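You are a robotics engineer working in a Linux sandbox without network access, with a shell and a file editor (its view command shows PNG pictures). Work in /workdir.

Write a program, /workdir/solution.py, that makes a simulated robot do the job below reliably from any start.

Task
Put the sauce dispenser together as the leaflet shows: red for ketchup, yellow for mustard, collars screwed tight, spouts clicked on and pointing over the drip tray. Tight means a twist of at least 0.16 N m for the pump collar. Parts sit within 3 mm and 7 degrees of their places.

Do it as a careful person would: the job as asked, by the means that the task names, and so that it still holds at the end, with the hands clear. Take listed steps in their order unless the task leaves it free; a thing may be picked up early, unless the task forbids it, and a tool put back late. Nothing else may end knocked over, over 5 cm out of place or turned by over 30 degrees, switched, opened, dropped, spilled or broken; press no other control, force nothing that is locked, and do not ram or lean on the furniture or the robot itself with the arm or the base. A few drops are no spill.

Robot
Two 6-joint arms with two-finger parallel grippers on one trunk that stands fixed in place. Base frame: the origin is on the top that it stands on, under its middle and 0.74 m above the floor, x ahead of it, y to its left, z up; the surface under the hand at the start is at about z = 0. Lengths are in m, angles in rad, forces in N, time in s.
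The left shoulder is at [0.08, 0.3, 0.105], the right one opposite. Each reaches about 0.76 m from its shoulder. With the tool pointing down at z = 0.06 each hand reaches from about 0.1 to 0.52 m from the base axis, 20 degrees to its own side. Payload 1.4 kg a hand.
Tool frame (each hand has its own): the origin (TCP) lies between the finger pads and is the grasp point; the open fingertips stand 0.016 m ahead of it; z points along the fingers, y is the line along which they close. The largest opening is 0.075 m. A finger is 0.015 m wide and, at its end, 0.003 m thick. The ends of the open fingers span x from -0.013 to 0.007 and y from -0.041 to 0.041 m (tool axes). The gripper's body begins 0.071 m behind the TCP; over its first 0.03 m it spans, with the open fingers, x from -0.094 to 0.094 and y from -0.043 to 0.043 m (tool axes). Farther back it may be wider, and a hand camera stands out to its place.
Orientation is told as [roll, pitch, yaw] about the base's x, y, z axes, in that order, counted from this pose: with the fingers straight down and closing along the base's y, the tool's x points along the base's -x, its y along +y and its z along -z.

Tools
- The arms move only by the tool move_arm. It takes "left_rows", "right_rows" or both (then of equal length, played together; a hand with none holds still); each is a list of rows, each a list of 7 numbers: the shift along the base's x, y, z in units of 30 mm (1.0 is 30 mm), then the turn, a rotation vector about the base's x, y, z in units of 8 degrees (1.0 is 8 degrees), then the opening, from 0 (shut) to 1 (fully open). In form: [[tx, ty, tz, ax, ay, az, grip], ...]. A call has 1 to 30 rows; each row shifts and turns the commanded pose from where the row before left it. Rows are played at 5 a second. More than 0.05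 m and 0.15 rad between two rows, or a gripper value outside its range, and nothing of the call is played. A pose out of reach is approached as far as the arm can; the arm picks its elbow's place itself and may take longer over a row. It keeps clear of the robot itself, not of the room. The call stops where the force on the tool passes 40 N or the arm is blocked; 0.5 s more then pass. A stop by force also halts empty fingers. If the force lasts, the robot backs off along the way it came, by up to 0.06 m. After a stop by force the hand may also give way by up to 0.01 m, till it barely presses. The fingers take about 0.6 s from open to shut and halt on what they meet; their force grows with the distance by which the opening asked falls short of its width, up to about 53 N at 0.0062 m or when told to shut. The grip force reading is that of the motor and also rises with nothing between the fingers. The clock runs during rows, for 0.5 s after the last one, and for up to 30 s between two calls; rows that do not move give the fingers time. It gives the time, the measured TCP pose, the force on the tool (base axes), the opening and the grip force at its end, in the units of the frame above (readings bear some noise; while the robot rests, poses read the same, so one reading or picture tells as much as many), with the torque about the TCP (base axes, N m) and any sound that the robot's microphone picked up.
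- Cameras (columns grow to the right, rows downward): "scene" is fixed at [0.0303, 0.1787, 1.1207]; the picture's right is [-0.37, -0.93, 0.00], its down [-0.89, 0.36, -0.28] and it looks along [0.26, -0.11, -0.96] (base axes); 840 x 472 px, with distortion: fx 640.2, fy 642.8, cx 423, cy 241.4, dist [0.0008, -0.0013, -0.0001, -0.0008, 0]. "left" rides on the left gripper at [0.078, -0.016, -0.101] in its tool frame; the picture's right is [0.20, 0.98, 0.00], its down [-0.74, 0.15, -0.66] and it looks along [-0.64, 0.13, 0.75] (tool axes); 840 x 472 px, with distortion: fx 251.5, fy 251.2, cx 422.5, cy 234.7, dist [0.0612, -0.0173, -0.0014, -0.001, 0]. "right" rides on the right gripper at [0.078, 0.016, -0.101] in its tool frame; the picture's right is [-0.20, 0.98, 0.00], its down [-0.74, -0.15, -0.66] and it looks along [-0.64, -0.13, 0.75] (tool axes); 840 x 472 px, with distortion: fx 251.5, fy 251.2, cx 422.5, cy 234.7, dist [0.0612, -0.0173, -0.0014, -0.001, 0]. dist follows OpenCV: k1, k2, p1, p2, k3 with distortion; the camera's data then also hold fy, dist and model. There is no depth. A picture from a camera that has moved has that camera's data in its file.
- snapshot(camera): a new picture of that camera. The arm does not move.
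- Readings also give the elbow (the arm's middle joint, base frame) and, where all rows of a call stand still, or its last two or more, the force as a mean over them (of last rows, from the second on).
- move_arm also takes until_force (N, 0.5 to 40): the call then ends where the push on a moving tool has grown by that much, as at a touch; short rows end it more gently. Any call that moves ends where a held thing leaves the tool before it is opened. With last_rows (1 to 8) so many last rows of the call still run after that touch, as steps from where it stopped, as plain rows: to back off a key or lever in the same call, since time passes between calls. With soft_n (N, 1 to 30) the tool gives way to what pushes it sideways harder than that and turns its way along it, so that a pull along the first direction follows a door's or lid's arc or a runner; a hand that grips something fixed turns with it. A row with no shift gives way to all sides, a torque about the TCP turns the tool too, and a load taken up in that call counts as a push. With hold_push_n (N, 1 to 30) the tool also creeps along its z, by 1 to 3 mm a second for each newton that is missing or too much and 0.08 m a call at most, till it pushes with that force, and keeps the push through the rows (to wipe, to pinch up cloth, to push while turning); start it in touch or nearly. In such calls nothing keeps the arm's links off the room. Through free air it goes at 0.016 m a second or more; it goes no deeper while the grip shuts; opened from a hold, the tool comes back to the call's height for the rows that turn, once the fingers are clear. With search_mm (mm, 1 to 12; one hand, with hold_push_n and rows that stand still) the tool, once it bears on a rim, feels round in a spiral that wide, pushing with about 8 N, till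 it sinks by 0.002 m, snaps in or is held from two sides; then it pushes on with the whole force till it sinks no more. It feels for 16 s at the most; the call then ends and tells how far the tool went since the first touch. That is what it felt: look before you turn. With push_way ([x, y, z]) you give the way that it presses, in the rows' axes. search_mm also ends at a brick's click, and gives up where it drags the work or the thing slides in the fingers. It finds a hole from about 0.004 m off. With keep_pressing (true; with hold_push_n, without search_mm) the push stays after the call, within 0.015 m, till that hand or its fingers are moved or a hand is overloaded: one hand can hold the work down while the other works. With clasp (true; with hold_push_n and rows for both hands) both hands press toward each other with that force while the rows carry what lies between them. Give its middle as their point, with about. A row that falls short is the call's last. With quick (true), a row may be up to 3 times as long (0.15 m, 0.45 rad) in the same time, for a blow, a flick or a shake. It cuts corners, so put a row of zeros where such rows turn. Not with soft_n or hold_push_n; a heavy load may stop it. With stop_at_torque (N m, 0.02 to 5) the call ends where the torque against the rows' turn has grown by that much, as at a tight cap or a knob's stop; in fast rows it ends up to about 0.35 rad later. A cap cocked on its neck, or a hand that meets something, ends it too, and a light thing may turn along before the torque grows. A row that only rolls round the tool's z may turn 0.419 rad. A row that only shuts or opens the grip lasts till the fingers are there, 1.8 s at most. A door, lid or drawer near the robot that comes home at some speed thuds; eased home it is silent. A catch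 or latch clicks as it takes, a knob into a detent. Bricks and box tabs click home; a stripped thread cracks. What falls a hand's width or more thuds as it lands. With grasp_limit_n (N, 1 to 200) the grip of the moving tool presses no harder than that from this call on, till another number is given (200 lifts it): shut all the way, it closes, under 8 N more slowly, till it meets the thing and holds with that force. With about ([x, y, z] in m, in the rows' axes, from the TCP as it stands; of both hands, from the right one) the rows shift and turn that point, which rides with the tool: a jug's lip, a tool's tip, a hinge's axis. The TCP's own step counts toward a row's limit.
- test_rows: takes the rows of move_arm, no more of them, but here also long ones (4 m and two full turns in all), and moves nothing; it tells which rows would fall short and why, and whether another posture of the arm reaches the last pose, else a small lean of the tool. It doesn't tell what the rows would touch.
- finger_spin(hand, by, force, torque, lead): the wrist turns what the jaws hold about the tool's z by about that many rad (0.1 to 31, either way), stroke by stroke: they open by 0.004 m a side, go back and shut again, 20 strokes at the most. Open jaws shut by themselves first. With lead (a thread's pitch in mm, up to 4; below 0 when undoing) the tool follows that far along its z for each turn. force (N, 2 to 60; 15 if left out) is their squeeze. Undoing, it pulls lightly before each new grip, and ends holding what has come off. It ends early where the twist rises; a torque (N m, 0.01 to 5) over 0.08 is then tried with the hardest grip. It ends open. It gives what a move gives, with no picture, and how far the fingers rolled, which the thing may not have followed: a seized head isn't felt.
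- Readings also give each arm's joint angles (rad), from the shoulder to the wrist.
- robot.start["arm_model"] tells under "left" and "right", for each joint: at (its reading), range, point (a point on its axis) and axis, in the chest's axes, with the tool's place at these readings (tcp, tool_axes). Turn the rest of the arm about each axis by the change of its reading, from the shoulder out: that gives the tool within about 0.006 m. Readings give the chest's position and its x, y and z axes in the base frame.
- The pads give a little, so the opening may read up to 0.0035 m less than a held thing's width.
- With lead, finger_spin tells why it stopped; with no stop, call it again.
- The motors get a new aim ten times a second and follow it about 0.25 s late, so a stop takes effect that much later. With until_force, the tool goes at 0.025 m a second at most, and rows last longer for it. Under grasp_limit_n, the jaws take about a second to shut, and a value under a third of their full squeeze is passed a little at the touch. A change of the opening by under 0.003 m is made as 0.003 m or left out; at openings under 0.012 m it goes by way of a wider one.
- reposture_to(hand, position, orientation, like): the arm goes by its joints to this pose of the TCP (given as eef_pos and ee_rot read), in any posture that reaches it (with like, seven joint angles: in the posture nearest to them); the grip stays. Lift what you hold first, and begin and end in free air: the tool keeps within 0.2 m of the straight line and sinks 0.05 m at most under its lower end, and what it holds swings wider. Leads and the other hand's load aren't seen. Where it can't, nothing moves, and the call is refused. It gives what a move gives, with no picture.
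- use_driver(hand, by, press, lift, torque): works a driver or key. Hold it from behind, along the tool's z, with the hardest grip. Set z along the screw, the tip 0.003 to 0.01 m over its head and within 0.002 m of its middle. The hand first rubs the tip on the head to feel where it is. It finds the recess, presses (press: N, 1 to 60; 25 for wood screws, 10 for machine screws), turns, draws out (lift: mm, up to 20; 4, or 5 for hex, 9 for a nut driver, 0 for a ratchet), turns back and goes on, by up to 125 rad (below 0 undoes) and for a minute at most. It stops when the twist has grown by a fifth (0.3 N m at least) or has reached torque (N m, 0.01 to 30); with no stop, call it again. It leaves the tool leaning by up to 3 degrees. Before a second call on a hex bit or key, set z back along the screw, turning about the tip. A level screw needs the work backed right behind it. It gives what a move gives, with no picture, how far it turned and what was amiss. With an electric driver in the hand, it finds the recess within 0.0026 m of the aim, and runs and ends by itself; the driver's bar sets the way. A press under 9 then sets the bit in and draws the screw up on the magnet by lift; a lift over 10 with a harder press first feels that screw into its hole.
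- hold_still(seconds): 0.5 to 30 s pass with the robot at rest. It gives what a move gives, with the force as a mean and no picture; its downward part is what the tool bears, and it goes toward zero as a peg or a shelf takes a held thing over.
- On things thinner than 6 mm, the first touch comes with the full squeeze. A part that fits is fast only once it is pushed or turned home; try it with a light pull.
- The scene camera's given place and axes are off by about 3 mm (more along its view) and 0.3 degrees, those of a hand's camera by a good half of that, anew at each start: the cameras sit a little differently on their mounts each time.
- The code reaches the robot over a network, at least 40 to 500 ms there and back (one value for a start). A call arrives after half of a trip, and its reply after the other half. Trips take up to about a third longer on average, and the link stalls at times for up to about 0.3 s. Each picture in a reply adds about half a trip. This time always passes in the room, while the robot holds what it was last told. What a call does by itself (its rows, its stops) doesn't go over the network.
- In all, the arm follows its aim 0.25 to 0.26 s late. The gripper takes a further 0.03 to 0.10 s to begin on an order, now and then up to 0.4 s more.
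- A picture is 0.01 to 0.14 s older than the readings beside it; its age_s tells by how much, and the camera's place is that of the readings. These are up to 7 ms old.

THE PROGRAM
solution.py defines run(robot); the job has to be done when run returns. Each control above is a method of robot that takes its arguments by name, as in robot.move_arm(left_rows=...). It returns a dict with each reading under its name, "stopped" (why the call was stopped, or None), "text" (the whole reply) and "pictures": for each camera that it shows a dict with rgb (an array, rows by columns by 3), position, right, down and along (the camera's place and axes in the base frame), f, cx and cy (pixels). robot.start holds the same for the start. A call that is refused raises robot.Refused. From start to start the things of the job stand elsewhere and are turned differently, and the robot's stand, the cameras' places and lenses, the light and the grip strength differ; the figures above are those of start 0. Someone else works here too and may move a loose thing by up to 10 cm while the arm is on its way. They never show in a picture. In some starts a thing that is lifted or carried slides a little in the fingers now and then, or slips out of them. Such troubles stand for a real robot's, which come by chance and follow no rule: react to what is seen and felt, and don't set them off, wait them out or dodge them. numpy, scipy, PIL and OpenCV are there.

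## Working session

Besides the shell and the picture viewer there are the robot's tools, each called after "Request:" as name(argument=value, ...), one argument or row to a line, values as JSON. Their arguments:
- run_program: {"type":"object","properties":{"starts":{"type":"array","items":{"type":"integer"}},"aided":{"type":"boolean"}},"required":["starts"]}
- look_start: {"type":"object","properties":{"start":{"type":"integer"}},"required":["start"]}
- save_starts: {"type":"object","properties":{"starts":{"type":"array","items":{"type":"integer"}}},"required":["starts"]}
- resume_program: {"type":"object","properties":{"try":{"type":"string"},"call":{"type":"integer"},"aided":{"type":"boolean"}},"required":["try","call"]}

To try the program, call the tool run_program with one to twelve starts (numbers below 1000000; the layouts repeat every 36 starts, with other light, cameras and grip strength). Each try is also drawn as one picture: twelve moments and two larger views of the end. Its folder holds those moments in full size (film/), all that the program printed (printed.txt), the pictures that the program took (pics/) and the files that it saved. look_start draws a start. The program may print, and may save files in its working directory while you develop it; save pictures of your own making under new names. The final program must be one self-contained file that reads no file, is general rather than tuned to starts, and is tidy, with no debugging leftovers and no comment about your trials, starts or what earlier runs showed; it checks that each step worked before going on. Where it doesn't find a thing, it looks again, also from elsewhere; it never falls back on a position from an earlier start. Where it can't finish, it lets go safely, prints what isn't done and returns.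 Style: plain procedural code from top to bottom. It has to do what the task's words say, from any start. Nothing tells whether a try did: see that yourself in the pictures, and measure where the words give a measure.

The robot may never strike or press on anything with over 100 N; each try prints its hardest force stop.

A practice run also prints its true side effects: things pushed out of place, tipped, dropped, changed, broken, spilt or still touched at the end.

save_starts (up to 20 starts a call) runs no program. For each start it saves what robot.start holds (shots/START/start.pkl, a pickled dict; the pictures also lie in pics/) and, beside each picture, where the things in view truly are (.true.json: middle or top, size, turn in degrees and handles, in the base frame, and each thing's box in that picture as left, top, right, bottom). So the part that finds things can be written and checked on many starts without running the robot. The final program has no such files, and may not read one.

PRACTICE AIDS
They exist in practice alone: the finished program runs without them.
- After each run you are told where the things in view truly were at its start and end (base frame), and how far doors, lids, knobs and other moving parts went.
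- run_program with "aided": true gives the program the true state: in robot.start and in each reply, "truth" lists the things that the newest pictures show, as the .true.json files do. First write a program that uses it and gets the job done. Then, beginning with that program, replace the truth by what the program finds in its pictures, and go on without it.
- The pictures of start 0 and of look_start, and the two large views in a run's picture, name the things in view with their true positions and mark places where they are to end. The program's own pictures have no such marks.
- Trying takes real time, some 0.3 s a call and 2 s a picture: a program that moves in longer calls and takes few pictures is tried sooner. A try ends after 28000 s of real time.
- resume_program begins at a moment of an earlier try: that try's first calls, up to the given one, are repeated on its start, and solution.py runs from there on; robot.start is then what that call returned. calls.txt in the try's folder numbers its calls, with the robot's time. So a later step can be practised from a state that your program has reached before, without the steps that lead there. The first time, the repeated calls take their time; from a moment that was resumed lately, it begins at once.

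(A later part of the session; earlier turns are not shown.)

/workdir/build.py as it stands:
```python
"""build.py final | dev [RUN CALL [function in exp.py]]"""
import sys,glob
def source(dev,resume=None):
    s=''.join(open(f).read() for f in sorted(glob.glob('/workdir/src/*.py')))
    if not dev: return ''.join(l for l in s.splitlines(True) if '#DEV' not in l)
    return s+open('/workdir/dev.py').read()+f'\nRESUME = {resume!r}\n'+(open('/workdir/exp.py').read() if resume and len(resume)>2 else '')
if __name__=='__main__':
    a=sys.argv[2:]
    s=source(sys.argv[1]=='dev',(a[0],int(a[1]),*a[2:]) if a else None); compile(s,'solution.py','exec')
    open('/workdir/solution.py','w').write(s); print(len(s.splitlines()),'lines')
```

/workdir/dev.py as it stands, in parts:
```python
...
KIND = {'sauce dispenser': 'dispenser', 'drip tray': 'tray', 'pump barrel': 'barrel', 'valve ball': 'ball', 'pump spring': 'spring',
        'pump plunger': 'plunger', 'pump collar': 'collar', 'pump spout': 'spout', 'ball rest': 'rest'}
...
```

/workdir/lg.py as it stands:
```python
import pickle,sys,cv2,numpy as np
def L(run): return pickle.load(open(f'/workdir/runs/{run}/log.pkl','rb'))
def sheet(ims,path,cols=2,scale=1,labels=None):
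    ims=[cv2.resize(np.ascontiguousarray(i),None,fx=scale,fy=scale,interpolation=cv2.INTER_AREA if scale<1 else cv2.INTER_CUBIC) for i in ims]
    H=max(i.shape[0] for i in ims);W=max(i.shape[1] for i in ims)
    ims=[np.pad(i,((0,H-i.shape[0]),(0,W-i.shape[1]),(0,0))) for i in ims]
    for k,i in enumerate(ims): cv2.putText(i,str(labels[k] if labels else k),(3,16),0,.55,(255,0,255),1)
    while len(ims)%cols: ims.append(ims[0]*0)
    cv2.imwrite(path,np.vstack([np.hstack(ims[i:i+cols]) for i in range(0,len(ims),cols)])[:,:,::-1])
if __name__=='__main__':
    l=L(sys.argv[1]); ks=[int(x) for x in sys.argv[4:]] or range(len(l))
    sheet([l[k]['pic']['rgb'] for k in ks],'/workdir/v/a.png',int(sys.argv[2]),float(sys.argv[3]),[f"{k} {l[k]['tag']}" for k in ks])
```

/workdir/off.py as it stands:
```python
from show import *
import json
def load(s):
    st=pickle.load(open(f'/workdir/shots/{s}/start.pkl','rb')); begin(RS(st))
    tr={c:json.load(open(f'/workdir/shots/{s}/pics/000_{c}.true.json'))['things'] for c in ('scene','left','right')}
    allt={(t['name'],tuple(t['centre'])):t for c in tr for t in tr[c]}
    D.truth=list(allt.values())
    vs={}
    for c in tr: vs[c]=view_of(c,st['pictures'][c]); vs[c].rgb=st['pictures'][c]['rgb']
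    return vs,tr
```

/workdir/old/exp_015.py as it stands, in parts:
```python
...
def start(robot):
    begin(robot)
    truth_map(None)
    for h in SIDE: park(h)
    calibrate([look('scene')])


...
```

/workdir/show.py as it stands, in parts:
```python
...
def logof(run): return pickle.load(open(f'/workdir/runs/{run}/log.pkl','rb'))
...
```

```bash
cd /workdir && grep -E "found|SURVEY|lost" runs/023_start7/dbg.txt | sed -E 's/array//g; s/ +/ /g; s/None //' | cut -c1-150 | head -32; cat > t.py <<'EOF'
from cp import *
lg=logof('023_start7'); last=None
for m in lg['views']:
    b=[(t['centre'],t['tilt']) for t in m['truth'] if t['name']=='pump barrel' and t['centre'][1]<0]
    if b and b!=last: print(m['n'],m['tag'],b); last=b
EOF
python3 t.py;  python3 show.py 023_start7 | cut -c1-300
```

```text
[14 19s] found dispenser [1.32 0.91 0.86 0.77] [0.338 0.302] err [ 4.9 3.7 -0. 0.1]
[14 19s] found tray [1.18 1. ] [0.782 0.315] err [ 2.6 4.9 1.3 -0.1]
[14 19s] found plunger red [1.35] [0.556 0.08 ] err [2.1 3.6 0. ]
[14 19s] found plunger yellow [1.17 1.04] [0.57 0.196] err [10.7 4.9 -0. ]
[14 19s] found spout red [1.33 1.17 1.16 1.07] [0.464 0.486] err [ 9.1 3.1 -0. -0.5]
[14 19s] found rest [1.3 1.28 1.25 1.09] [0.851 0.41 ] err None
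[14 19s] found collar [1.52 1.41] [0.471 0.021] err [2.1 4.3 0. ]
[14 19s] found collar [1.41] [0.641 0.507] err [10.2 4.8 -0. ]
[14 19s] found barrel [0.89] [ 0.272 -0.257] err [ 40.4 -11.5 -0.5]
[14 19s] found ball [1.36 1.13] [ 0.273 -0.178] err [ 1. 5. -0.5]
[14 19s] found ball [1.13] [0.817 0.381] err [379. 435. -0.5]
[14 19s] found spring [1.23 1.2 1.04] [0.27 0.069] err [3. 3. 0.]
[14 19s] found spring [1.2 1.04] [0.465 0.176] err [5. 4. 0.]
[50 77s] found spout yellow [1.15 0.96 0.95 0.89] [ 0.174 -0.009] err [ 3.2 2.8 0. -0.4]
[50 77s] found barrel [1.45] [0.619 0.356] err [ 5.4 3.9 -0.5]
[50 77s] found ball [1.36 1.16] [ 0.274 -0.181] err [ 2. 2. -0.5]
[50 77s] found ball [1.16] [ 0.442 -0.053] err [ 4. 1. -0.5]
[50 77s] found spring [1.24 1.21 1.06 1.02] [0.27 0.067] err [3. 1. 0.]
[50 77s] found spring [1.21 1.06 1.02] [0.464 0.174] err [4. 2. 0.]
[50 77s] SURVEY [('rest', ([540.4, 501.8, -0. , -34. ])), ('barrel', ([ 44. , -17.5, -0.5])), ('barrel', ([ 5.4, 3.9, -0.5]))] missing []
[78 124s] lost rest 0.0 0.87 [0.837 0.403]
[78 124s] found rest [1.06 0.94 0.92] [ 0.269 -0.258] err [ -28.1 -159.2 0. -69.6]
[104 155s] found tray [1.43 1.33 1.01] [0.69 0.338] err [ 1.6 4.3 1.3 -1.2]
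[112 162s] found tray [1.18 0.92] [0.684 0.333] err [-3.9 -0.9 1.3 5.6]
[432 495s] found barrel [0.84] [ 0.336 -0.094] err [ 57.7 138.7 -27.9]
[474 548s] lost ball 0.05 4.0 [ 0.274 -0.181]
[474 548s] lost rest -0.09 3.15 [ 0.269 -0.258]
[474 548s] found rest [1.36 0.91] [ 0.307 -0.104] err [ 6.1 -2.5 -0. 0.3]
[474 548s] found barrel [1.42 1.12] [ 0.272 -0.235] err [ 4.9 -2.9 1.1]
[474 548s] found ball [1.18] [ 0.281 -0.184] err [ 5. -2. -0.5]
[481 563s] found barrel [0.71] [ 0.186 -0.191] err [ -7.8 -14.4 1.1]
9 scene [([0.232, -0.246, 0.049], 0)]
436 loose [([0.24, -0.185, 0.02], 86)]
461 scene [([0.239, -0.193, 0.02], 86)]
509 held [([0.24, -0.193, 0.053], 87)]
9:scene 14:scene 0:survey 9:survey 14:survey 17:survey 20:survey 23:survey 26:survey 29:survey 34:survey 37:survey 42:survey 45:survey 48:survey 55:loose 58:loose 66:held 81:loose 89:loose 99:held 107:loose 111:loose 115:loose 118:loose 124:loose 134:loose 140:held 142:high 159:hover 170:slid 184:ho
```

```bash
cd /workdir && python3 show.py 023_start7 14 37 42 45 -r
```

```text
(no output)
```

View /workdir/v/a.png

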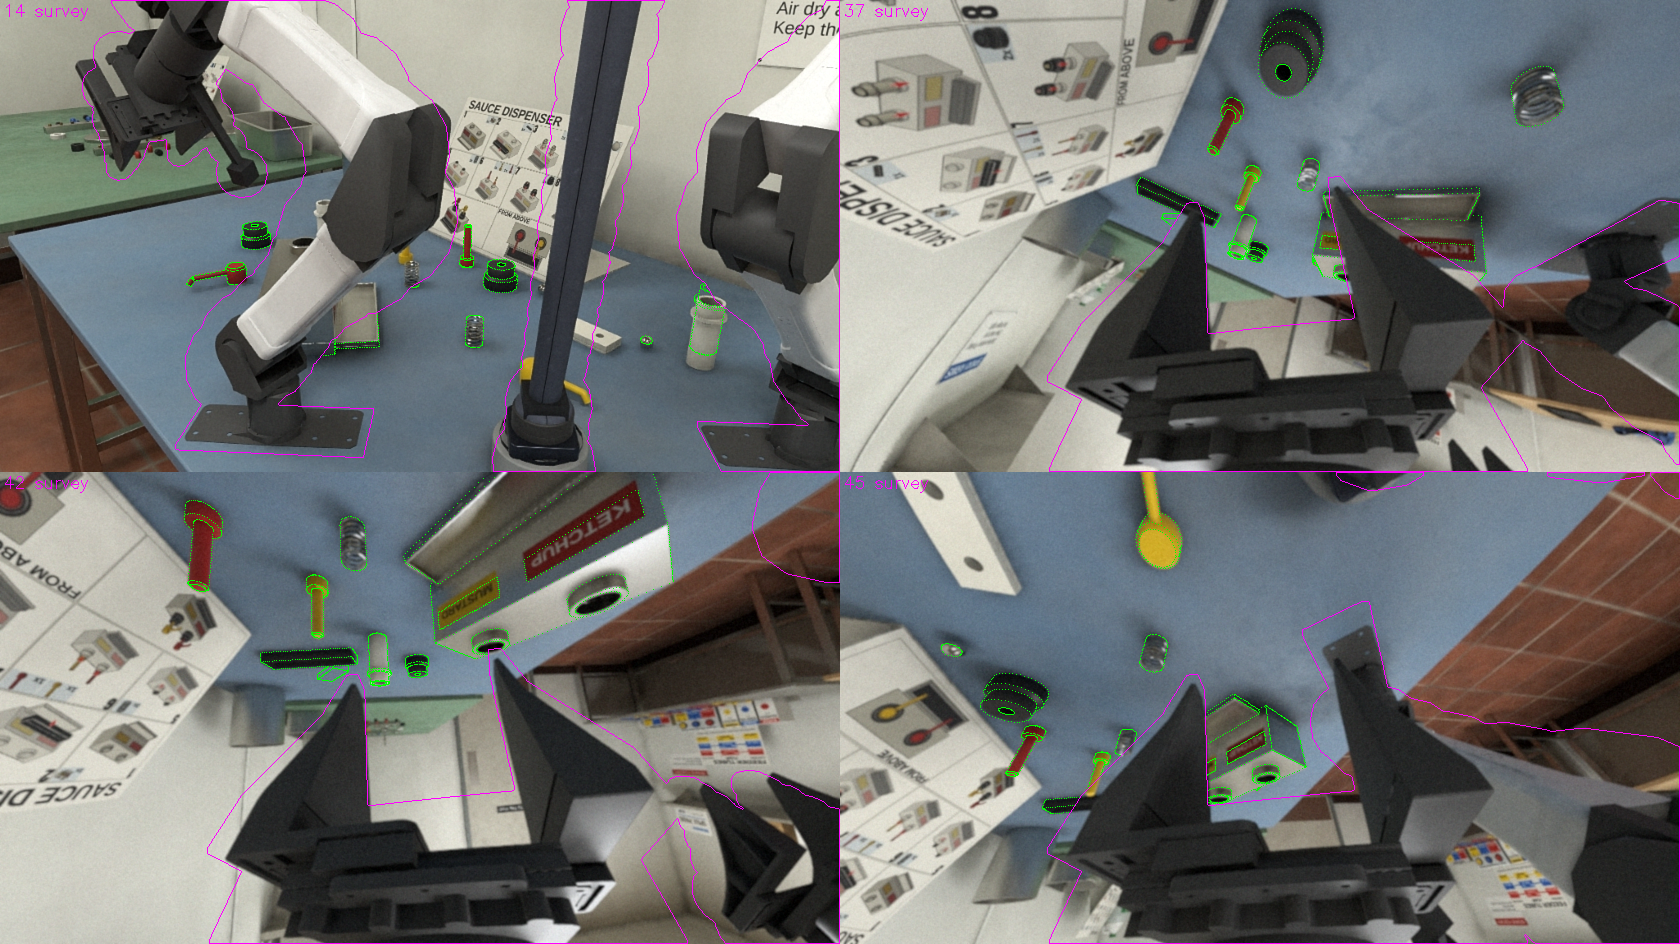

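```bash
cd /workdir && cat > sl.py <<'EOF'
"""Where parts were when they slipped out, and how they landed."""
from cp import *
import re
for d in sorted(sum((glob.glob('runs/'+a+'_*') for a in sys.argv[1:]),[])):
    run=os.path.basename(d)
    try: L=open(d+'/dbg.txt').read().split('\n'); lg=logof(run)
    except Exception: continue
    for i,l in enumerate(L):
        m=re.match(r'\[(\d+) (\d+)s\] SETBACK the (\w+) slipped',l)
        if not m: continue
        n,kind=int(m[1]),m[3]
        prev=[x for x in L[:i] if 'PICK' in x or 'lifted' in x or 'high' in x or 'lined' in x][-1]
        vs=[v for v in lg['views'] if v['n']<=n and any(t.state=='held' for t in v['things'])]
        after=[v for v in lg['views'] if v['n']>n][:2]
        print(run,n,m[2],kind,'|',prev[:22],'|',[(t['centre'],t['tilt']) for t in (after[0]['truth'] if after else []) if KIND.get(t['name'])==kind])
EOF
python3 sl.py 01? 02?
```

```text
019_start4 329 386 spring | [317 374s] PICK spring | [([0.44, 0.212, 0.013], 90), ([0.554, -0.049, 0.02], 0)]
021_start6 42 78 tray | [33 59s] PICK tray lef | [([0.403, 0.35, 0.011], 0)]
021_start9 162 306 barrel | [152 287s] PICK barrel | [([0.278, 0.072, 0.078], 0), ([0.551, 0.123, 0.021], 86)]
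022_start8 148 201 barrel | [134 181s] PICK barrel | [([0.53, 0.171, 0.049], 0), ([0.345, 0.019, 0.078], 0)]
023_start5 596 778 collar | [595 775s]   lifted 47 | [([0.405, 0.076, 0.112], 0), ([0.342, -0.348, 0.02], 0)]
023_start7 100 151 tray | [99 148s]   lifted 2.0 | [([0.688, 0.334, 0.011], 0)]
023_start9 783 1504 spout | [769 1477s] PICK spout | [([0.286, 0.038, 0.178], 0), ([0.267, -0.153, 0.015], 0)]
```

```bash
cd /workdir && cat > t.py <<'EOF'
from off import *
for s in range(36):
    st=pickle.load(open(f'/workdir/shots/{s}/start.pkl','rb')); p=st['pictures']['scene']
    tr=json.load(open(f'/workdir/shots/{s}/pics/000_scene.true.json'))['things']
    print(s,np.round(p['position'],2),len([t for t in tr if t['name'] in KIND]),end=' | ' if s%3<2 else '\n')
EOF
python3 t.py
```

```text
0 [0.03 0.18 1.12] 15 | 1 [0.06 0.05 1.11] 14 | 2 [-0.06  0.39  1.16] 14
3 [-0.44 -0.09  0.72] 15 | 4 [0.03 0.29 1.1 ] 15 | 5 [ 0.11 -0.09  1.13] 15
6 [ 0.07 -0.04  1.11] 15 | 7 [-0.55  0.09  0.47] 15 | 8 [-0.04  0.37  1.4 ] 15
9 [ 0.01 -0.08  1.02] 15 | 10 [ 0.05 -0.02  1.14] 15 | 11 [0.13 0.18 1.17] 14
12 [0.18 0.27 1.16] 15 | 13 [0.01 0.49 1.4 ] 15 | 14 [0.12 0.31 1.08] 15
15 [ 0.13 -0.4   1.11] 15 | 16 [0.2  0.06 1.07] 15 | 17 [ 0.01 -0.09  1.43] 15
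18 [ 0.15 -0.    1.15] 15 | 19 [-0.06 -0.06  1.46] 15 | 20 [ 0.16 -0.11  1.07] 15
21 [ 0.11 -0.    1.11] 15 | 22 [0.02 0.18 1.43] 15 | 23 [-0.01  0.31  1.42] 15
24 [0.04 0.45 1.41] 15 | 25 [0.17 0.18 1.16] 15 | 26 [0.16 0.33 1.11] 15
27 [0.12 0.01 1.14] 15 | 28 [0.04 0.08 1.1 ] 15 | 29 [-0.01 -0.16  1.05] 15
30 [ 0.13 -0.2   1.1 ] 15 | 31 [-0.05 -0.22  1.45] 15 | 32 [0.15 0.3  1.17] 15
33 [ 0.12 -0.21  1.07] 15 | 34 [-0.18  0.18  1.53] 15 | 35 [0.14 0.23 1.08] 15
```

```bash
cd /workdir && for s in 2 5 7 9 10 17 25; do echo "== $s"; awk '/DONE tray/{exit} {print}' runs/023_start$s/dbg.txt | grep -E "PICK tray|sunk|slid |^\[[0-9]+ [0-9]+s\]      " | sed -E 's/array//g; s/\[([0-9]+) [0-9]+s\]/\1/; s/([0-9]\.[0-9])[0-9]+/\1/g; s/ +/ /g; s/\(.drip tray., \[[^]]*\], [^,]*,//; s/sunk \[[^]]*\]/sunk/; s/\] \[[^]]*\]$/]/' | awk '/sunk|PICK/{printf "\n"} {printf "%s ", $0}' | sed -E 's/ [0-9]+ slid//g; s/\[ /[/g' | cut -c1-260 | tail -9; echo; done
```

```text
== 2

49 PICK tray left 2.0 tilt 0 0 at [0.3 0.6] to [0.2 0.3 0.0]  
92 sunk [8.5 -1.8 2.3] (([-8.4, -1.9, -23.5]), 9) [3.4 -3.3 6.0 7.2 -4.1 -0.2] [4.0 -2.5 2.0 0.3 -2.6 -0.7 ] [4.2 -1.8 2.2 -0.5 -1.1 -0.6] 97 -1.5 (([-0.1, 0.8, -2.9]), 3)  3, [0.0, 0.0]) 
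119 sunk [6.1 0.5 6.0] (([-6.1, -1.4, -21.7]), 9) [2.6 -3.7 7.2 6.9 -3.6 -0.0] [2.7 -1.4 3.3 0.8 -1.8 -0.8] [2.9 -0.8 2.8 -0.6 -0.6 -0.7] 124 2.6 (([0.5, 1.7, -3.2]), 3)  3, [0.0, 0.0]) 
160 sunk [7.3 0.7 3.9] (([-5. , -0.8, -20.9]), 9) [6.5 -1.9 6.7 7.3 -4.0 0.4] [7.2 -0.1 1.8 0.3 -2.6 -0.5 ] [7.2 0.5 1.7 -0.9 -1.3 -0.3 ] 165 1.0 (([0.5, 0.6, -3.9]), 3)  3, [0.0, 0.0]) 
200 sunk [7.7 -1.9 2.1 ] (([-7.7, -1.1, -22.7]), 9) [6.1 -2.5 5.1 7.5 -4.3 -0.1] [6.4 -2.2 1.2 0.4 -2.6 -0.6 ] [6.8 -1.6 1.2 -0.6 -1.3 -0.5] 205 -0.6 (([0.7, 0.7, -4.1]), 3)  3, [0.0, 0.0]) 
221 PICK tray left 1.9 tilt 3 3 at [0.1 0.0] to [0.2 0.3 0.0]  
249 sunk [-4.1 0.2 8.1] (([-5.4, -1.3, -12.6]), 4) [1.8 -2.0 9.8 7.3 3.1 -0.0] [1.0 -2.8 1.5 0.0 0.8 0.0] [-0.0 -0.4 0.6 -0.4 -0.0 0.4] 254 6.1 (([0.5, -0.1, -0.7]), 0)  0, [0.0, 0.0]) 

== 5

49 PICK tray left 1.6 tilt 9 9 at [0.4 0.3] to [0.3 0.0 0.0]  
76 sunk [-5.9 3.9 13.2 ] (([-2.9, 1.2, -5.5]), 5) [3.0 -0.5 11.1 6.8 2.1 0.0 ] [1.2 -3.2 5.0 0.5 0.5 0.3] [1.2 -2.1 5.5 -0.0 0.0 0.6 ] 81 8.1 (([-1.7, 0. , 1.5]), 1)  1, [0.0, 0.0]) 

== 7
165 sunk [-3.9 6.7 12.2] (([-4.9, -0.3, -8.6]), 6) [-2.6 5.7 5.8 9.1 3.1 0.2] [-2.5 4.0 4.4 2.8 0.8 -0.2] [-3.1 3.9 6.9 1.0 -0.1 -0.3 ] 170 4.3 (([-4.3, -1.7, 0.2]), 5)  5, [0.0, 0.0]) 
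195 sunk [-4.1 5.9 5.4] (([-4.7, -0.4, -14.5]), 6) [-4.3 6.0 3.9 9.9 3.5 -0.0] [-2.7 3.6 4.5 2.6 0.2 -0.5] [-3.1 3.2 3.8 1.4 -0.1 -0.3] 200 0.3 (([-4.6, -3. , -1.6]), 9)  9, [0.0, 0.0]) 
217 sunk [-3.6 6.1 11.2 ] (([-4.5, -0.1, -8.6]), 6) [-4.2 4.4 4.2 8.7 3.8 -0.0] [-3.4 3.0 4.1 2.4 0.8 -0.1] [-3.8 3.6 6.1 0.7 0.1 -0.0] 222 3.9 (([-5. , -2.1, -0.4]), 6)  6, [0.0, 0.0]) 
243 sunk [-4.2 7.6 5.5] (([-6.1, 1. , -15.4]), 6) [-4.4 7.0 2.6 9.2 4.0 0.2 ] [-2.7 4.9 4.2 3.1 0.1 -0.0] [-3.4 4.8 3.4 1.4 -0.0 -0.0] 248 0.4 (([-4.7, -1.7, -1.6]), 9)  9, [0.0, 0.0]) 
268 PICK tray left 3.5 tilt 30 30 at [0.3 -0.2] to [0.3 0.2 0.0]  
307 sunk [-1.4 7.3 7.4] (([1.6, 4.5, -16.5]), 5) [1.5 2.0 3.5 7.6 2.6 0.0 ] [1.7 1.4 5.1 1.4 -0.4 -0.1] [0.8 1.7 5.1 0.2 -0.8 -0.0] 312 1.4 (([0.1, 1.8, -0.7]), 3)  3, [0.0, 0.0]) 
329 sunk [-3.2 7.1 8.1] (([0.8, 3.1, -12.7]), 5) [1.9 0.4 5.4 7.5 2.2 0.3] [2.0 0.4 4.6 0.6 -0.5 0.4] [1.1 0.5 5.0 -0.0 -0.7 0.3] 334 2.5 (([-0.4, 2. , -1. ]), 2)  2, [0.0, 0.0]) 
352 sunk [-2.0 6.5 3.1] (([2.2, 3.5, -17.8]), 5) [-1.4 4.7 3.4 8.7 3.0 -0.0] [0.4 3.4 5.8 2.5 -0.6 -0.7] [0.5 3.8 7.6 1.3 -1.5 -0.4] 357 -6.4 (([0.4, 0.1, 0.8]), 3)  3, [0.0, 0.0]) 
382 sunk [-1.4 6.3 11.4] (([1.4, 2.3, -10.4]), 6) [1.3 -0.9 5.5 7.0 2.6 0.2] [1.2 -0.4 3.9 0.5 0.2 0.3] [-2.2 0.8 4.4 -0.0 -0.0 -0.2] 387 6.5 (([-1.3, 1.6, -0.8]), 2)  2, [0.0, 0.0]) 

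== 9

49 PICK tray left 2.2 tilt 12 12 at [0.5 0.3] to [0.3 0.0 0.0]  
99 sunk [-4.8 5.5 11.9] (([0.2, 1.8, -8.9]), 8) [3.8 -0.1 7.0 7.1 2.4 -0.1] [3.3 -1.5 4.4 0.2 0.6 -0.3] [0.7 -1.1 4.5 -0.7 -0.0 0.2] 104 7.8 (([1.1, 0.5, -0.6]), 1)  1, [0.0, 0.0]) 

== 10

49 PICK tray left 2.2 tilt 6 6 at [0.5 0.1 ] to [0.3 0.1 0.0]  
57 PICK tray left 2.5 tilt 15 15 at [0.4 0.1] to [0.3 0.1 0.0]  
90 sunk [6.2 4.0 11.4] (([0.4, 0.3, -12.3]), 8) [-1.1 -1.5 7.5 7.0 -2.8 -0.3 ] [-0.9 0.1 1.7 0.8 -0.3 -0.3] [-0.1 0.3 2.6 0.0 0.1 -0.1] 95 8.8 (([2.1, -1.5, -2. ]), 2)  2, [0.0, 0.0]) 

== 17

49 PICK tray left 2.1 tilt 18 18 at [0.5 0.2] to [0.3 0.0 0.0]  
81 sunk [-4.7 4.2 10.9] (([-1.3, 2.1, -10.8]), 5) [1.2 -2.5 6.6 6.2 2.7 0.5] [0.0 -1.8 4.5 0.7 1.0 0.3] [-0.3 -1.7 5.1 -0.4 0.3 0.1] 86 5.2 (([-1.3, 1.5, 1. ]), 1)  1, [0.0, 0.0]) 

== 25

49 PICK tray left 5.3 tilt 51 51 at [0.7 0.1 ] to [0.3 0.1 0.0]  
67 PICK tray left 5.9 tilt 48 48 at [0.7 0.1] to [0.3 0.1 0.0]  
84 PICK tray left 7.4 tilt 45 45 at [0.7 0.1] to [0.3 0.1 0.0]  
126 sunk [4.0 3.1 6.6] (([-5.4, -1.1, -14.1]), 7) [2.9 0.6 4.8 7.4 -3.0 -1.0 ] [4.5 -0.1 -0.2 0.6 -2.2 -0.2] [5.1 0.8 1.4 -0.2 -1.0 -0.1] 131 4.5 (([-4.2, -4.1, -3.6]), 2)  2, [0.0, 0.0]) 
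```

```bash
cd /workdir && ls && wc -l src/* && cat src/a_head.py src/b_shapes.py src/c_arm.py
```

```text
an.py
ba.py
ba2.py
ba3.py
build.py
cal1.pkl
cal2.pkl
cal3.pkl
cal4.pkl
calib.py
cl.py
cm.py
cp.py
crop.py
dev.py
e.py
ed.py
errm.py
exp.py
exp1.py
exp_old.py
hv.py
hx.py
hx2.py
jl.py
lg.py
lv.sh
maps.py
mont.py
off.py
old
picks.pkl
pics
pl.py
rel.py
runs
shots
show.py
sl.py
solution.py
src
st.sh
start0
sv.py
t.py
t1.py
t2.py
t3.py
t4.py
t5.py
tr.py
v
why.py
   74 src/a_head.py
  167 src/b_shapes.py
  111 src/c_arm.py
  163 src/d_motion.py
  246 src/e_sight.py
  114 src/f_plan.py
  234 src/g_find.py
  118 src/h_calib.py
  170 src/i_grasp.py
  553 src/j_handle.py
  158 src/k_job.py
 2108 total
"""Assembles the sauce dispenser in the leaflet's order.

Poses are 4x4 matrices in a frame whose z = 0 is the table top. The scene camera maps
the table, the hand cameras calibrate the arms on that map, and every part is then
picked, lined up over its place by sight, fitted and checked.
"""
from itertools import combinations
from types import SimpleNamespace

import cv2
import numpy as np
from scipy import ndimage
from scipy.linalg import block_diag
from scipy.spatial.transform import Rotation

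MM, DEG = 0.001, np.pi / 180
SIDE, OTHER = {"left": 1.0, "right": -1.0}, {"left": "right", "right": "left"}
S = SimpleNamespace()  # all that the program knows about the robot and the table


# ---------------------------------------------------------------- geometry

def shift(x=0.0, y=0.0, z=0.0):
    T = np.tile(np.eye(4), np.broadcast(x, y, z).shape + (1, 1))
    T[..., 0, 3], T[..., 1, 3], T[..., 2, 3] = x, y, z
    return T


def turn(axis, angle):
    i, j = {"x": (1, 2), "y": (2, 0), "z": (0, 1)}[axis]
    T = np.tile(np.eye(4), np.shape(angle) + (1, 1))
    T[..., i, i] = T[..., j, j] = np.cos(angle)
    T[..., j, i], T[..., i, j] = np.sin(angle), -np.sin(angle)
    return T


def pose(place, axes):
    T = shift(*place)
    T[:3, :3] = axes
    return T


def apply(T, points):
    return points @ np.swapaxes(T[..., :3, :3], -1, -2) + (T[..., None, :3, 3] if T.ndim > 2 else T[:3, 3])


def nudged(T, step):
    """T shifted by step[:3] and turned about its own origin by step[3:], in the outer axes."""
    return pose(T[:3, 3] + step[:3], cv2.Rodrigues(np.array(step[3:], float))[0] @ T[:3, :3])


def difference(T, origin):
    """The step that nudges origin to T."""
    return np.r_[T[:3, 3] - origin[:3, 3], Rotation.from_matrix(T[:3, :3] @ origin[:3, :3].T).as_rotvec()]


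def axes_along(direction):
    z = direction / norm(direction)
    x = np.cross([0, 1, 0] if abs(z[1]) < 0.9 else [1, 0, 0], z)
    x /= norm(x)
    return np.array([x, np.cross(z, x), z]).T


def heading(T):
    return np.arctan2(T[1, 0], T[0, 0])


def leaning(T):
    return np.arccos(np.clip(T[2, 2], -1, 1))


inv, norm = np.linalg.inv, np.linalg.norm
DOWN = turn("y", np.pi)


# ---------------------------------------------------------------- the parts' shapes (mm)

def solid(form, T, size):
    return SimpleNamespace(form=form, T=T, back=inv(T), size=np.array(size, float) * MM)


def cylinder(radius, z0, z1, x=0, y=0, top=None):
    return solid("cylinder", shift(x * MM, y * MM, z0 * MM), [radius, top or radius, z1 - z0])


def tube(radius, a, b):
    along = np.subtract(b, a)
    return solid("cylinder", pose(np.multiply(a, MM), axes_along(along)), [radius, radius, norm(along)])


def box(low, high):
    return solid("box", shift(*np.add(low, high) / 2 * MM), np.subtract(high, low) / 2)


def ring(radius, z, x=0, y=0):
    return solid("ring", shift(x * MM, y * MM, z * MM), [radius])


def rim(x, y, z):
    return solid("rim", shift(z=z * MM), [x, y, 0])


SHAPES = {
    "dispenser": [box([-115, -18.4, 0], [115, 81.6, 90]), box([-99, -81.3, 0], [99, -18.4, 9])]
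    + [s for x in (-60, 60) for s in (cylinder(24, 90, 104, x, 31.6), ring(18.4, 104, x, 31.6))],
    "tray": [box([-93.6, -23.6, 2.5], [93.6, 23.6, 22]), rim(92, 22, 22)],
    "barrel": [cylinder(18, 2.3, 75), cylinder(23, 75, 79), cylinder(18, 79, 97), ring(13.9, 97),
               cylinder(15.8, 0, 2.3, top=18)],
    "ball": [solid("sphere", shift(z=9.5 * MM), [9.5])],
    "spring": [cylinder(12.7, 0.3, 39.7)],
    "plunger": [cylinder(10.8, 0, 2.3, top=13), cylinder(13, 2.3, 16), cylinder(6.8, 16, 78), cylinder(6.8, 78, 80, top=5)],
    "collar": [cylinder(29, 0, 18.7), cylinder(29, 18.7, 23, top=23.7), cylinder(23.7, 23, 40), ring(7.4, 40)],
    "spout": [cylinder(17, 0, 26), cylinder(17, 26, 30, top=14), tube(4.2, [0, 0, 19.5], [0, -73, 19.5]),
              tube(4.2, [0, -73, 19.5], [0, -81, 9.3])],
    "rest": [box([-50, -20, 0], [50, 20, 14])],
}
LABELS = {"red": box([-105, -18.7, 50], [-15, -18.4, 75]), "yellow": box([15, -18.7, 50], [105, -18.4, 75])}
SHAPES["dispenser"] += LABELS.values()
PLACES = {"front": shift(0, -51.5 * MM), "red": shift(-60 * MM, 31.6 * MM), "yellow": shift(60 * MM, 31.6 * MM)}

ANGLES = (np.arange(48) + 0.5) * 2 * np.pi / 48
CIRCLE = np.c_[np.cos(ANGLES), np.sin(ANGLES), 0 * ANGLES]
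CORNERS = np.array([[x, y, z] for x in (-1, 1) for y in (-1, 1) for z in (-1, 1)], float)
BOX_EDGES = [(a, b) for a in CORNERS for b in CORNERS if (b >= a).all() and (b - a).sum() == 2]
RIM_EDGES = [(a, b) for a, b in BOX_EDGES if b[2] < 0]


def corners(s):
    """Points whose convex hull is the solid."""
    if s.form == "box":
        return apply(s.T, np.vstack([np.linspace(a, b, 9) for a, b in BOX_EDGES]) * s.size)
    if s.form == "sphere":
        return apply(s.T, np.vstack([CIRCLE[::3] * np.cos(a) + [0, 0, np.sin(a)] for a in np.arange(-3, 4) / 2]) * s.size)
    return apply(s.T, np.vstack([CIRCLE[::2] * s.size[0], CIRCLE[::2] * s.size[1] + [0, 0, s.size[2]]]))


SOLIDS = {kind: [s for s in shape if s.form not in ("ring", "rim")] for kind, shape in SHAPES.items()}  # the others are mere edges
HULLS = {kind: [corners(s) for s in solids] for kind, solids in SOLIDS.items()}
POINTS = {kind: np.vstack(hulls) for kind, hulls in HULLS.items()}
MIDDLE = {kind: (points.min(0) + points.max(0)) / 2 for kind, points in POINTS.items()}
RADIUS = {kind: norm(points - MIDDLE[kind], axis=1).max() for kind, points in POINTS.items()}


def on_its_side(kind, slope):
    T = turn("y", (90 - slope) * DEG) @ shift(*-MIDDLE[kind])
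    return shift(z=-apply(T, POINTS[kind])[:, 2].min()) @ T


LYING = {kind: on_its_side(kind, slope) for kind, slope in (("barrel", 3.9), ("plunger", -5.7), ("spring", 0), ("collar", 0))}


def distance_to(kind, points):
    """Signed distance of points (in the part's frame) from the part."""
    nearest = np.full(points.shape[:-1], np.inf)
    for s in SOLIDS[kind]:
        p = apply(s.back, points)
        if s.form == "box":
            d = abs(p) - s.size
        elif s.form == "sphere":
            d = norm(p, axis=-1, keepdims=True) - s.size
        else:
            d = np.stack([norm(p[..., :2], axis=-1) - s.size[:2].max(), abs(p[..., 2] - s.size[2] / 2) - s.size[2] / 2], -1)
        nearest = np.minimum(nearest, norm(np.maximum(d, 0), axis=-1) + np.minimum(d.max(-1), 0))
    return nearest


def hides(kind, points, eye):
    """Which points the part hides from the eye (all in the part's frame)."""
    hidden = np.zeros(len(points), bool)
    for s in SOLIDS[kind]:
        p = apply(s.back, points)
        ray = apply(s.back, eye) - p + 1e-12
        enter, leave = np.zeros(len(p)), np.ones(len(p))
        slabs = []
        if s.form == "box":
            slabs = [(k, 2e-5 - s.size[k], s.size[k] - 2e-5) for k in range(3)]
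        else:
            n = 3 if s.form == "sphere" else 2
            a, b = (ray[:, :n] ** 2).sum(1), (p[:, :n] * ray[:, :n]).sum(1)
            root = np.sqrt(np.maximum(b * b - a * ((p[:, :n] ** 2).sum(1) - (s.size[:2].min() - 2e-4) ** 2), 0))
            enter, leave = np.maximum(enter, (-b - root) / a), np.minimum(leave, (root - b) / a)
            if n == 2:
                slabs = [(2, 2e-5, s.size[2] - 2e-5)]
        for k, low, high in slabs:
            t0, t1 = (low - p[:, k]) / ray[:, k], (high - p[:, k]) / ray[:, k]
            enter, leave = np.maximum(enter, np.minimum(t0, t1)), np.minimum(leave, np.maximum(t0, t1))
        hidden |= leave > enter + 1e-6
    return hidden


def mirrored_horizon(eye):
    """On a mirror ball of radius 1: the border of the part that doesn't show the table."""
    normals = eye / norm(eye) + CIRCLE
    return normals / norm(normals, axis=1, keepdims=True)


def outline(kind, eye):
    """The part's edges and silhouette as seen from the eye: points, and steps to their neighbours."""
    points, steps = [], []
    for s in SHAPES[kind]:
        e = apply(s.back, eye)
        rings, lines = [], []
        if s.form == "ring":
            rings = [CIRCLE * s.size]
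        elif s.form == "sphere":
            rings = [mirrored_horizon(e) * s.size]
        elif s.form in ("box", "rim"):
            lines = np.array(BOX_EDGES if s.form == "box" else RIM_EDGES) * s.size
        else:
            rings = [CIRCLE * s.size[0], CIRCLE * s.size[1] + [0, 0, s.size[2]]]
            for side in (-1, 1):
                a = np.arctan2(e[1], e[0]) + side * np.arccos(min(1, s.size[0] / (norm(e[:2]) + 1e-9)))
                out = np.array([np.cos(a), np.sin(a), 0])
                lines.append((out * s.size[0], out * s.size[1] + [0, 0, s.size[2]]))
        for r in rings:
            points.append(apply(s.T, r))
            steps.append((np.roll(r, -1, 0) - np.roll(r, 1, 0)) / 2 @ s.T[:3, :3].T)
        for a, b in lines:
            n = min(int(norm(b - a) / (2.5 * MM)), 40)
            if n:
                points.append(apply(s.T, a + (b - a) * (np.arange(n)[:, None] + 0.5) / n))
                steps.append(np.tile(s.T[:3, :3] @ (b - a) / n, (n, 1)))
    return np.vstack(points), np.vstack(steps)


def new_thing(kind, colour):
    """state is loose, held or fitted; a fitted part has a place, and a seat in the dispenser's frame."""
    return SimpleNamespace(kind=kind, colour=colour, T=np.eye(4), state="loose", place=None, may_lie=False)


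def middle_of(thing):
    return apply(thing.T, MIDDLE[thing.kind])


def lowest(thing):
    return apply(thing.T, POINTS[thing.kind])[:, 2].min()


def lying(T):
    return leaning(T) > 45 * DEG


# ---------------------------------------------------------------- the arms

# Joints: base, shoulder, elbow, wrist pitch, wrist yaw, roll.
SHOULDER, UPPER_ARM, FOREARM, FOREARM_BEND, WRIST = shift(0.02, 0, 0.1053), 0.264, 0.2522, 0.2405, 0.0742
TCP_ON_WRIST = shift(0.0445, 0, 0.166)
JOINT_LOW = np.array([-2.58, -1.535, 0.3, -1.535, -1.535, -2.059])
JOINT_HIGH = np.array([2.58, 2.059, 3.05, 1.535, 1.535, 2.059])
FRICTION = np.array([6.5, 22, 17, 22, 15, 11]) * 1e-3  # how far a moving joint trails its command
DROOP = np.array([0, -4, 1, -1, 0, 0]) * 1e-3  # where the command lies when friction bears nothing
KICK = np.array([14, 40, 31, 39, 30, 24]) * 1e-3  # the short pulse that just frees a joint
JUMP = np.array([3, 3.5, 4, 2.5, 2, 2.5]) * 1e-3  # how unevenly it then moves
STIFFNESS = np.array([80, 80, 80, 10, 10, 10.0])
SAG = np.array([0.4, 0.4, 0.7]) * DEG
FULL_OPENING = 0.075
# Calibration of an arm: joint offsets, shift of its base, shift and turn of its camera.
ARM_DOUBT = np.r_[np.array([0.5, 0.5, 0.5, 3, 3, 3]) * DEG, [15 * MM] * 3, [1.5 * MM] * 3, [0.2 * DEG] * 3]


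def base_of(hand):
    return np.array([0.06, 0.3 * SIDE[hand], 0.0])


def links(hand, q):
    """Frames at the shoulder, the elbow, the wrist's pitch joint, its middle, and the tool."""
    shoulder = shift(*base_of(hand)) @ turn("z", q[..., 0]) @ SHOULDER @ turn("y", q[..., 1])
    elbow = shoulder @ shift(z=UPPER_ARM) @ turn("y", q[..., 2] - FOREARM_BEND)
    pitch = elbow @ shift(z=FOREARM) @ turn("y", q[..., 3] + FOREARM_BEND)
    wrist = pitch @ shift(z=WRIST)
    return shoulder, elbow, pitch, wrist, wrist @ turn("x", -q[..., 4]) @ turn("z", -q[..., 5]) @ TCP_ON_WRIST


def solve_joints(hand, T):
    """Inverse of links(). For a pose out of reach, the elbow comes out beyond its range."""
    w = (T @ inv(TCP_ON_WRIST))[..., :3, 3] - base_of(hand)
    swing = np.arctan2(w[..., 1], w[..., 0])
    local = turn("z", -swing) @ T
    pitch = np.arctan2(local[..., 0, 2], local[..., 2, 2]) % (2 * np.pi)
    x = np.hypot(w[..., 0], w[..., 1]) - SHOULDER[0, 3] - WRIST * np.sin(pitch)
    z = w[..., 2] - SHOULDER[2, 3] - WRIST * np.cos(pitch)
    cosine = (x * x + z * z - UPPER_ARM ** 2 - FOREARM ** 2) / (2 * UPPER_ARM * FOREARM)
    bend = np.arccos(np.clip(cosine, -1, 1))
    lift = np.arctan2(x, z) - np.arctan2(FOREARM * np.sin(bend), UPPER_ARM + FOREARM * np.cos(bend))
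    return np.stack([swing, lift, bend + FOREARM_BEND, pitch - lift - bend - FOREARM_BEND,
                     np.arcsin(np.clip(local[..., 1, 2], -1, 1)), -np.arctan2(local[..., 1, 0], local[..., 1, 1])], -1)


def joint_room(q):
    return np.minimum(q - JOINT_LOW, JOINT_HIGH - q).min(-1)


def joint_error(q, calibration):
    """True joint angles less the read ones."""
    lever = np.sin(np.cumsum(q[..., 1:4], -1) - [0, FOREARM_BEND, 0])
    error = np.zeros(q.shape) + calibration[:6]
    error[..., 1:4] += SAG * lever @ np.array([[0.6, 0, 0], [0.4, 1, 0], [0, 0, 1]])
    return error


def true_links(hand, q, calibration=None):
    calibration = S.calibration[hand] if calibration is None else calibration
    base = S.slack[hand] @ shift(*calibration[6:9])
    return [base @ T for T in links(hand, q + joint_error(q, calibration))]


def tool_at(hand, q):
    return true_links(hand, q)[-1]


def joints_for(hand, T):
    """The joint readings at which the tool truly stands at T."""
    calibration = S.calibration[hand]
    q = solve_joints(hand, shift(*-calibration[6:9]) @ inv(S.slack[hand]) @ T)
    return q - joint_error(q - joint_error(q, calibration), calibration)


def camera_at(hand, q, calibration):
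    return true_links(hand, q, calibration)[-1] @ nudged(S.mount[hand], calibration[9:])


def jacobian(hand, point):
    """How a point that rides on the tool shifts and turns with each joint."""
    frames = tool_at(hand, S.q[hand] + np.vstack([np.zeros(6), np.eye(6) * 1e-5])) @ shift(*point)
    return np.array([difference(T, frames[0]) for T in frames[1:]]).T / 1e-5


# Balls (x, y, z, radius in mm) that fill the robot. A finger's y counts from its pad.
FINGER_BALLS = np.array([[2, 1, 12, 4], [2, 1, 3, 5], [-7, 1, 2, 5], [1, 2, -12, 7], [-14, 2, -12, 7],
                         [-2, 5, -28, 10], [-20, 5, -28, 10], [-5, 10, -45, 13], [-28, 10, -45, 13],
                         [-7, 12, -60, 14], [-30, 12, -60, 14], [-55, 12, -62, 14]]) * MM
BODY_BALLS = np.array([[x, y, -80, 18] for x in (-10, -44, -78) for y in (-28, 0, 28)]
                      + [[-44.5, 0, z, 34] for z in (-112, -140, -170)]
                      + [[84, -17, -107, 17], [52, -12, -114, 11], [25, -8, -120, 11], [0, -4, -125, 11]]) * MM
LINK_BALLS = [np.array(balls) * MM for balls in (
    [[0, 0, -50, 48], [0, 0, 0, 50], [0, 0, 60, 42], [0, 0, 115, 38], [0, 0, 170, 42], [0, 0, 220, 52]],
    [[0, 0, 0, 54], [-40, 0, 40, 45], [-45, 0, 90, 38], [-32, 0, 140, 36], [-18, 0, 190, 38]],
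    [[0, 0, 0, 46]], [[-55, 0, -5, 42]])]
ARM_BALL_COUNT = sum(len(balls) for balls in LINK_BALLS)
TRUNK_BALLS = np.array([[0, 0, 15, 52]] + [[min(0, (100 - z) * 0.325), 0, z, 42 if z < 120 else 30] for z in range(60, 900, 30)]) * MM


def hand_balls(hand, opening):
    finger = FINGER_BALLS + [0, opening / 2, 0, 0]
    return np.vstack([finger, finger * [1, -1, 1, 1], BODY_BALLS * [1, SIDE[hand], 1, 1]])


def arm_balls(hand, q, on_tool):
    groups = LINK_BALLS + [on_tool]
    centres = [apply(T, balls[:, :3]) for T, balls in zip(true_links(hand, q), groups)]
    return np.concatenate(centres, -2), np.concatenate([balls[:, 3] for balls in groups])
```

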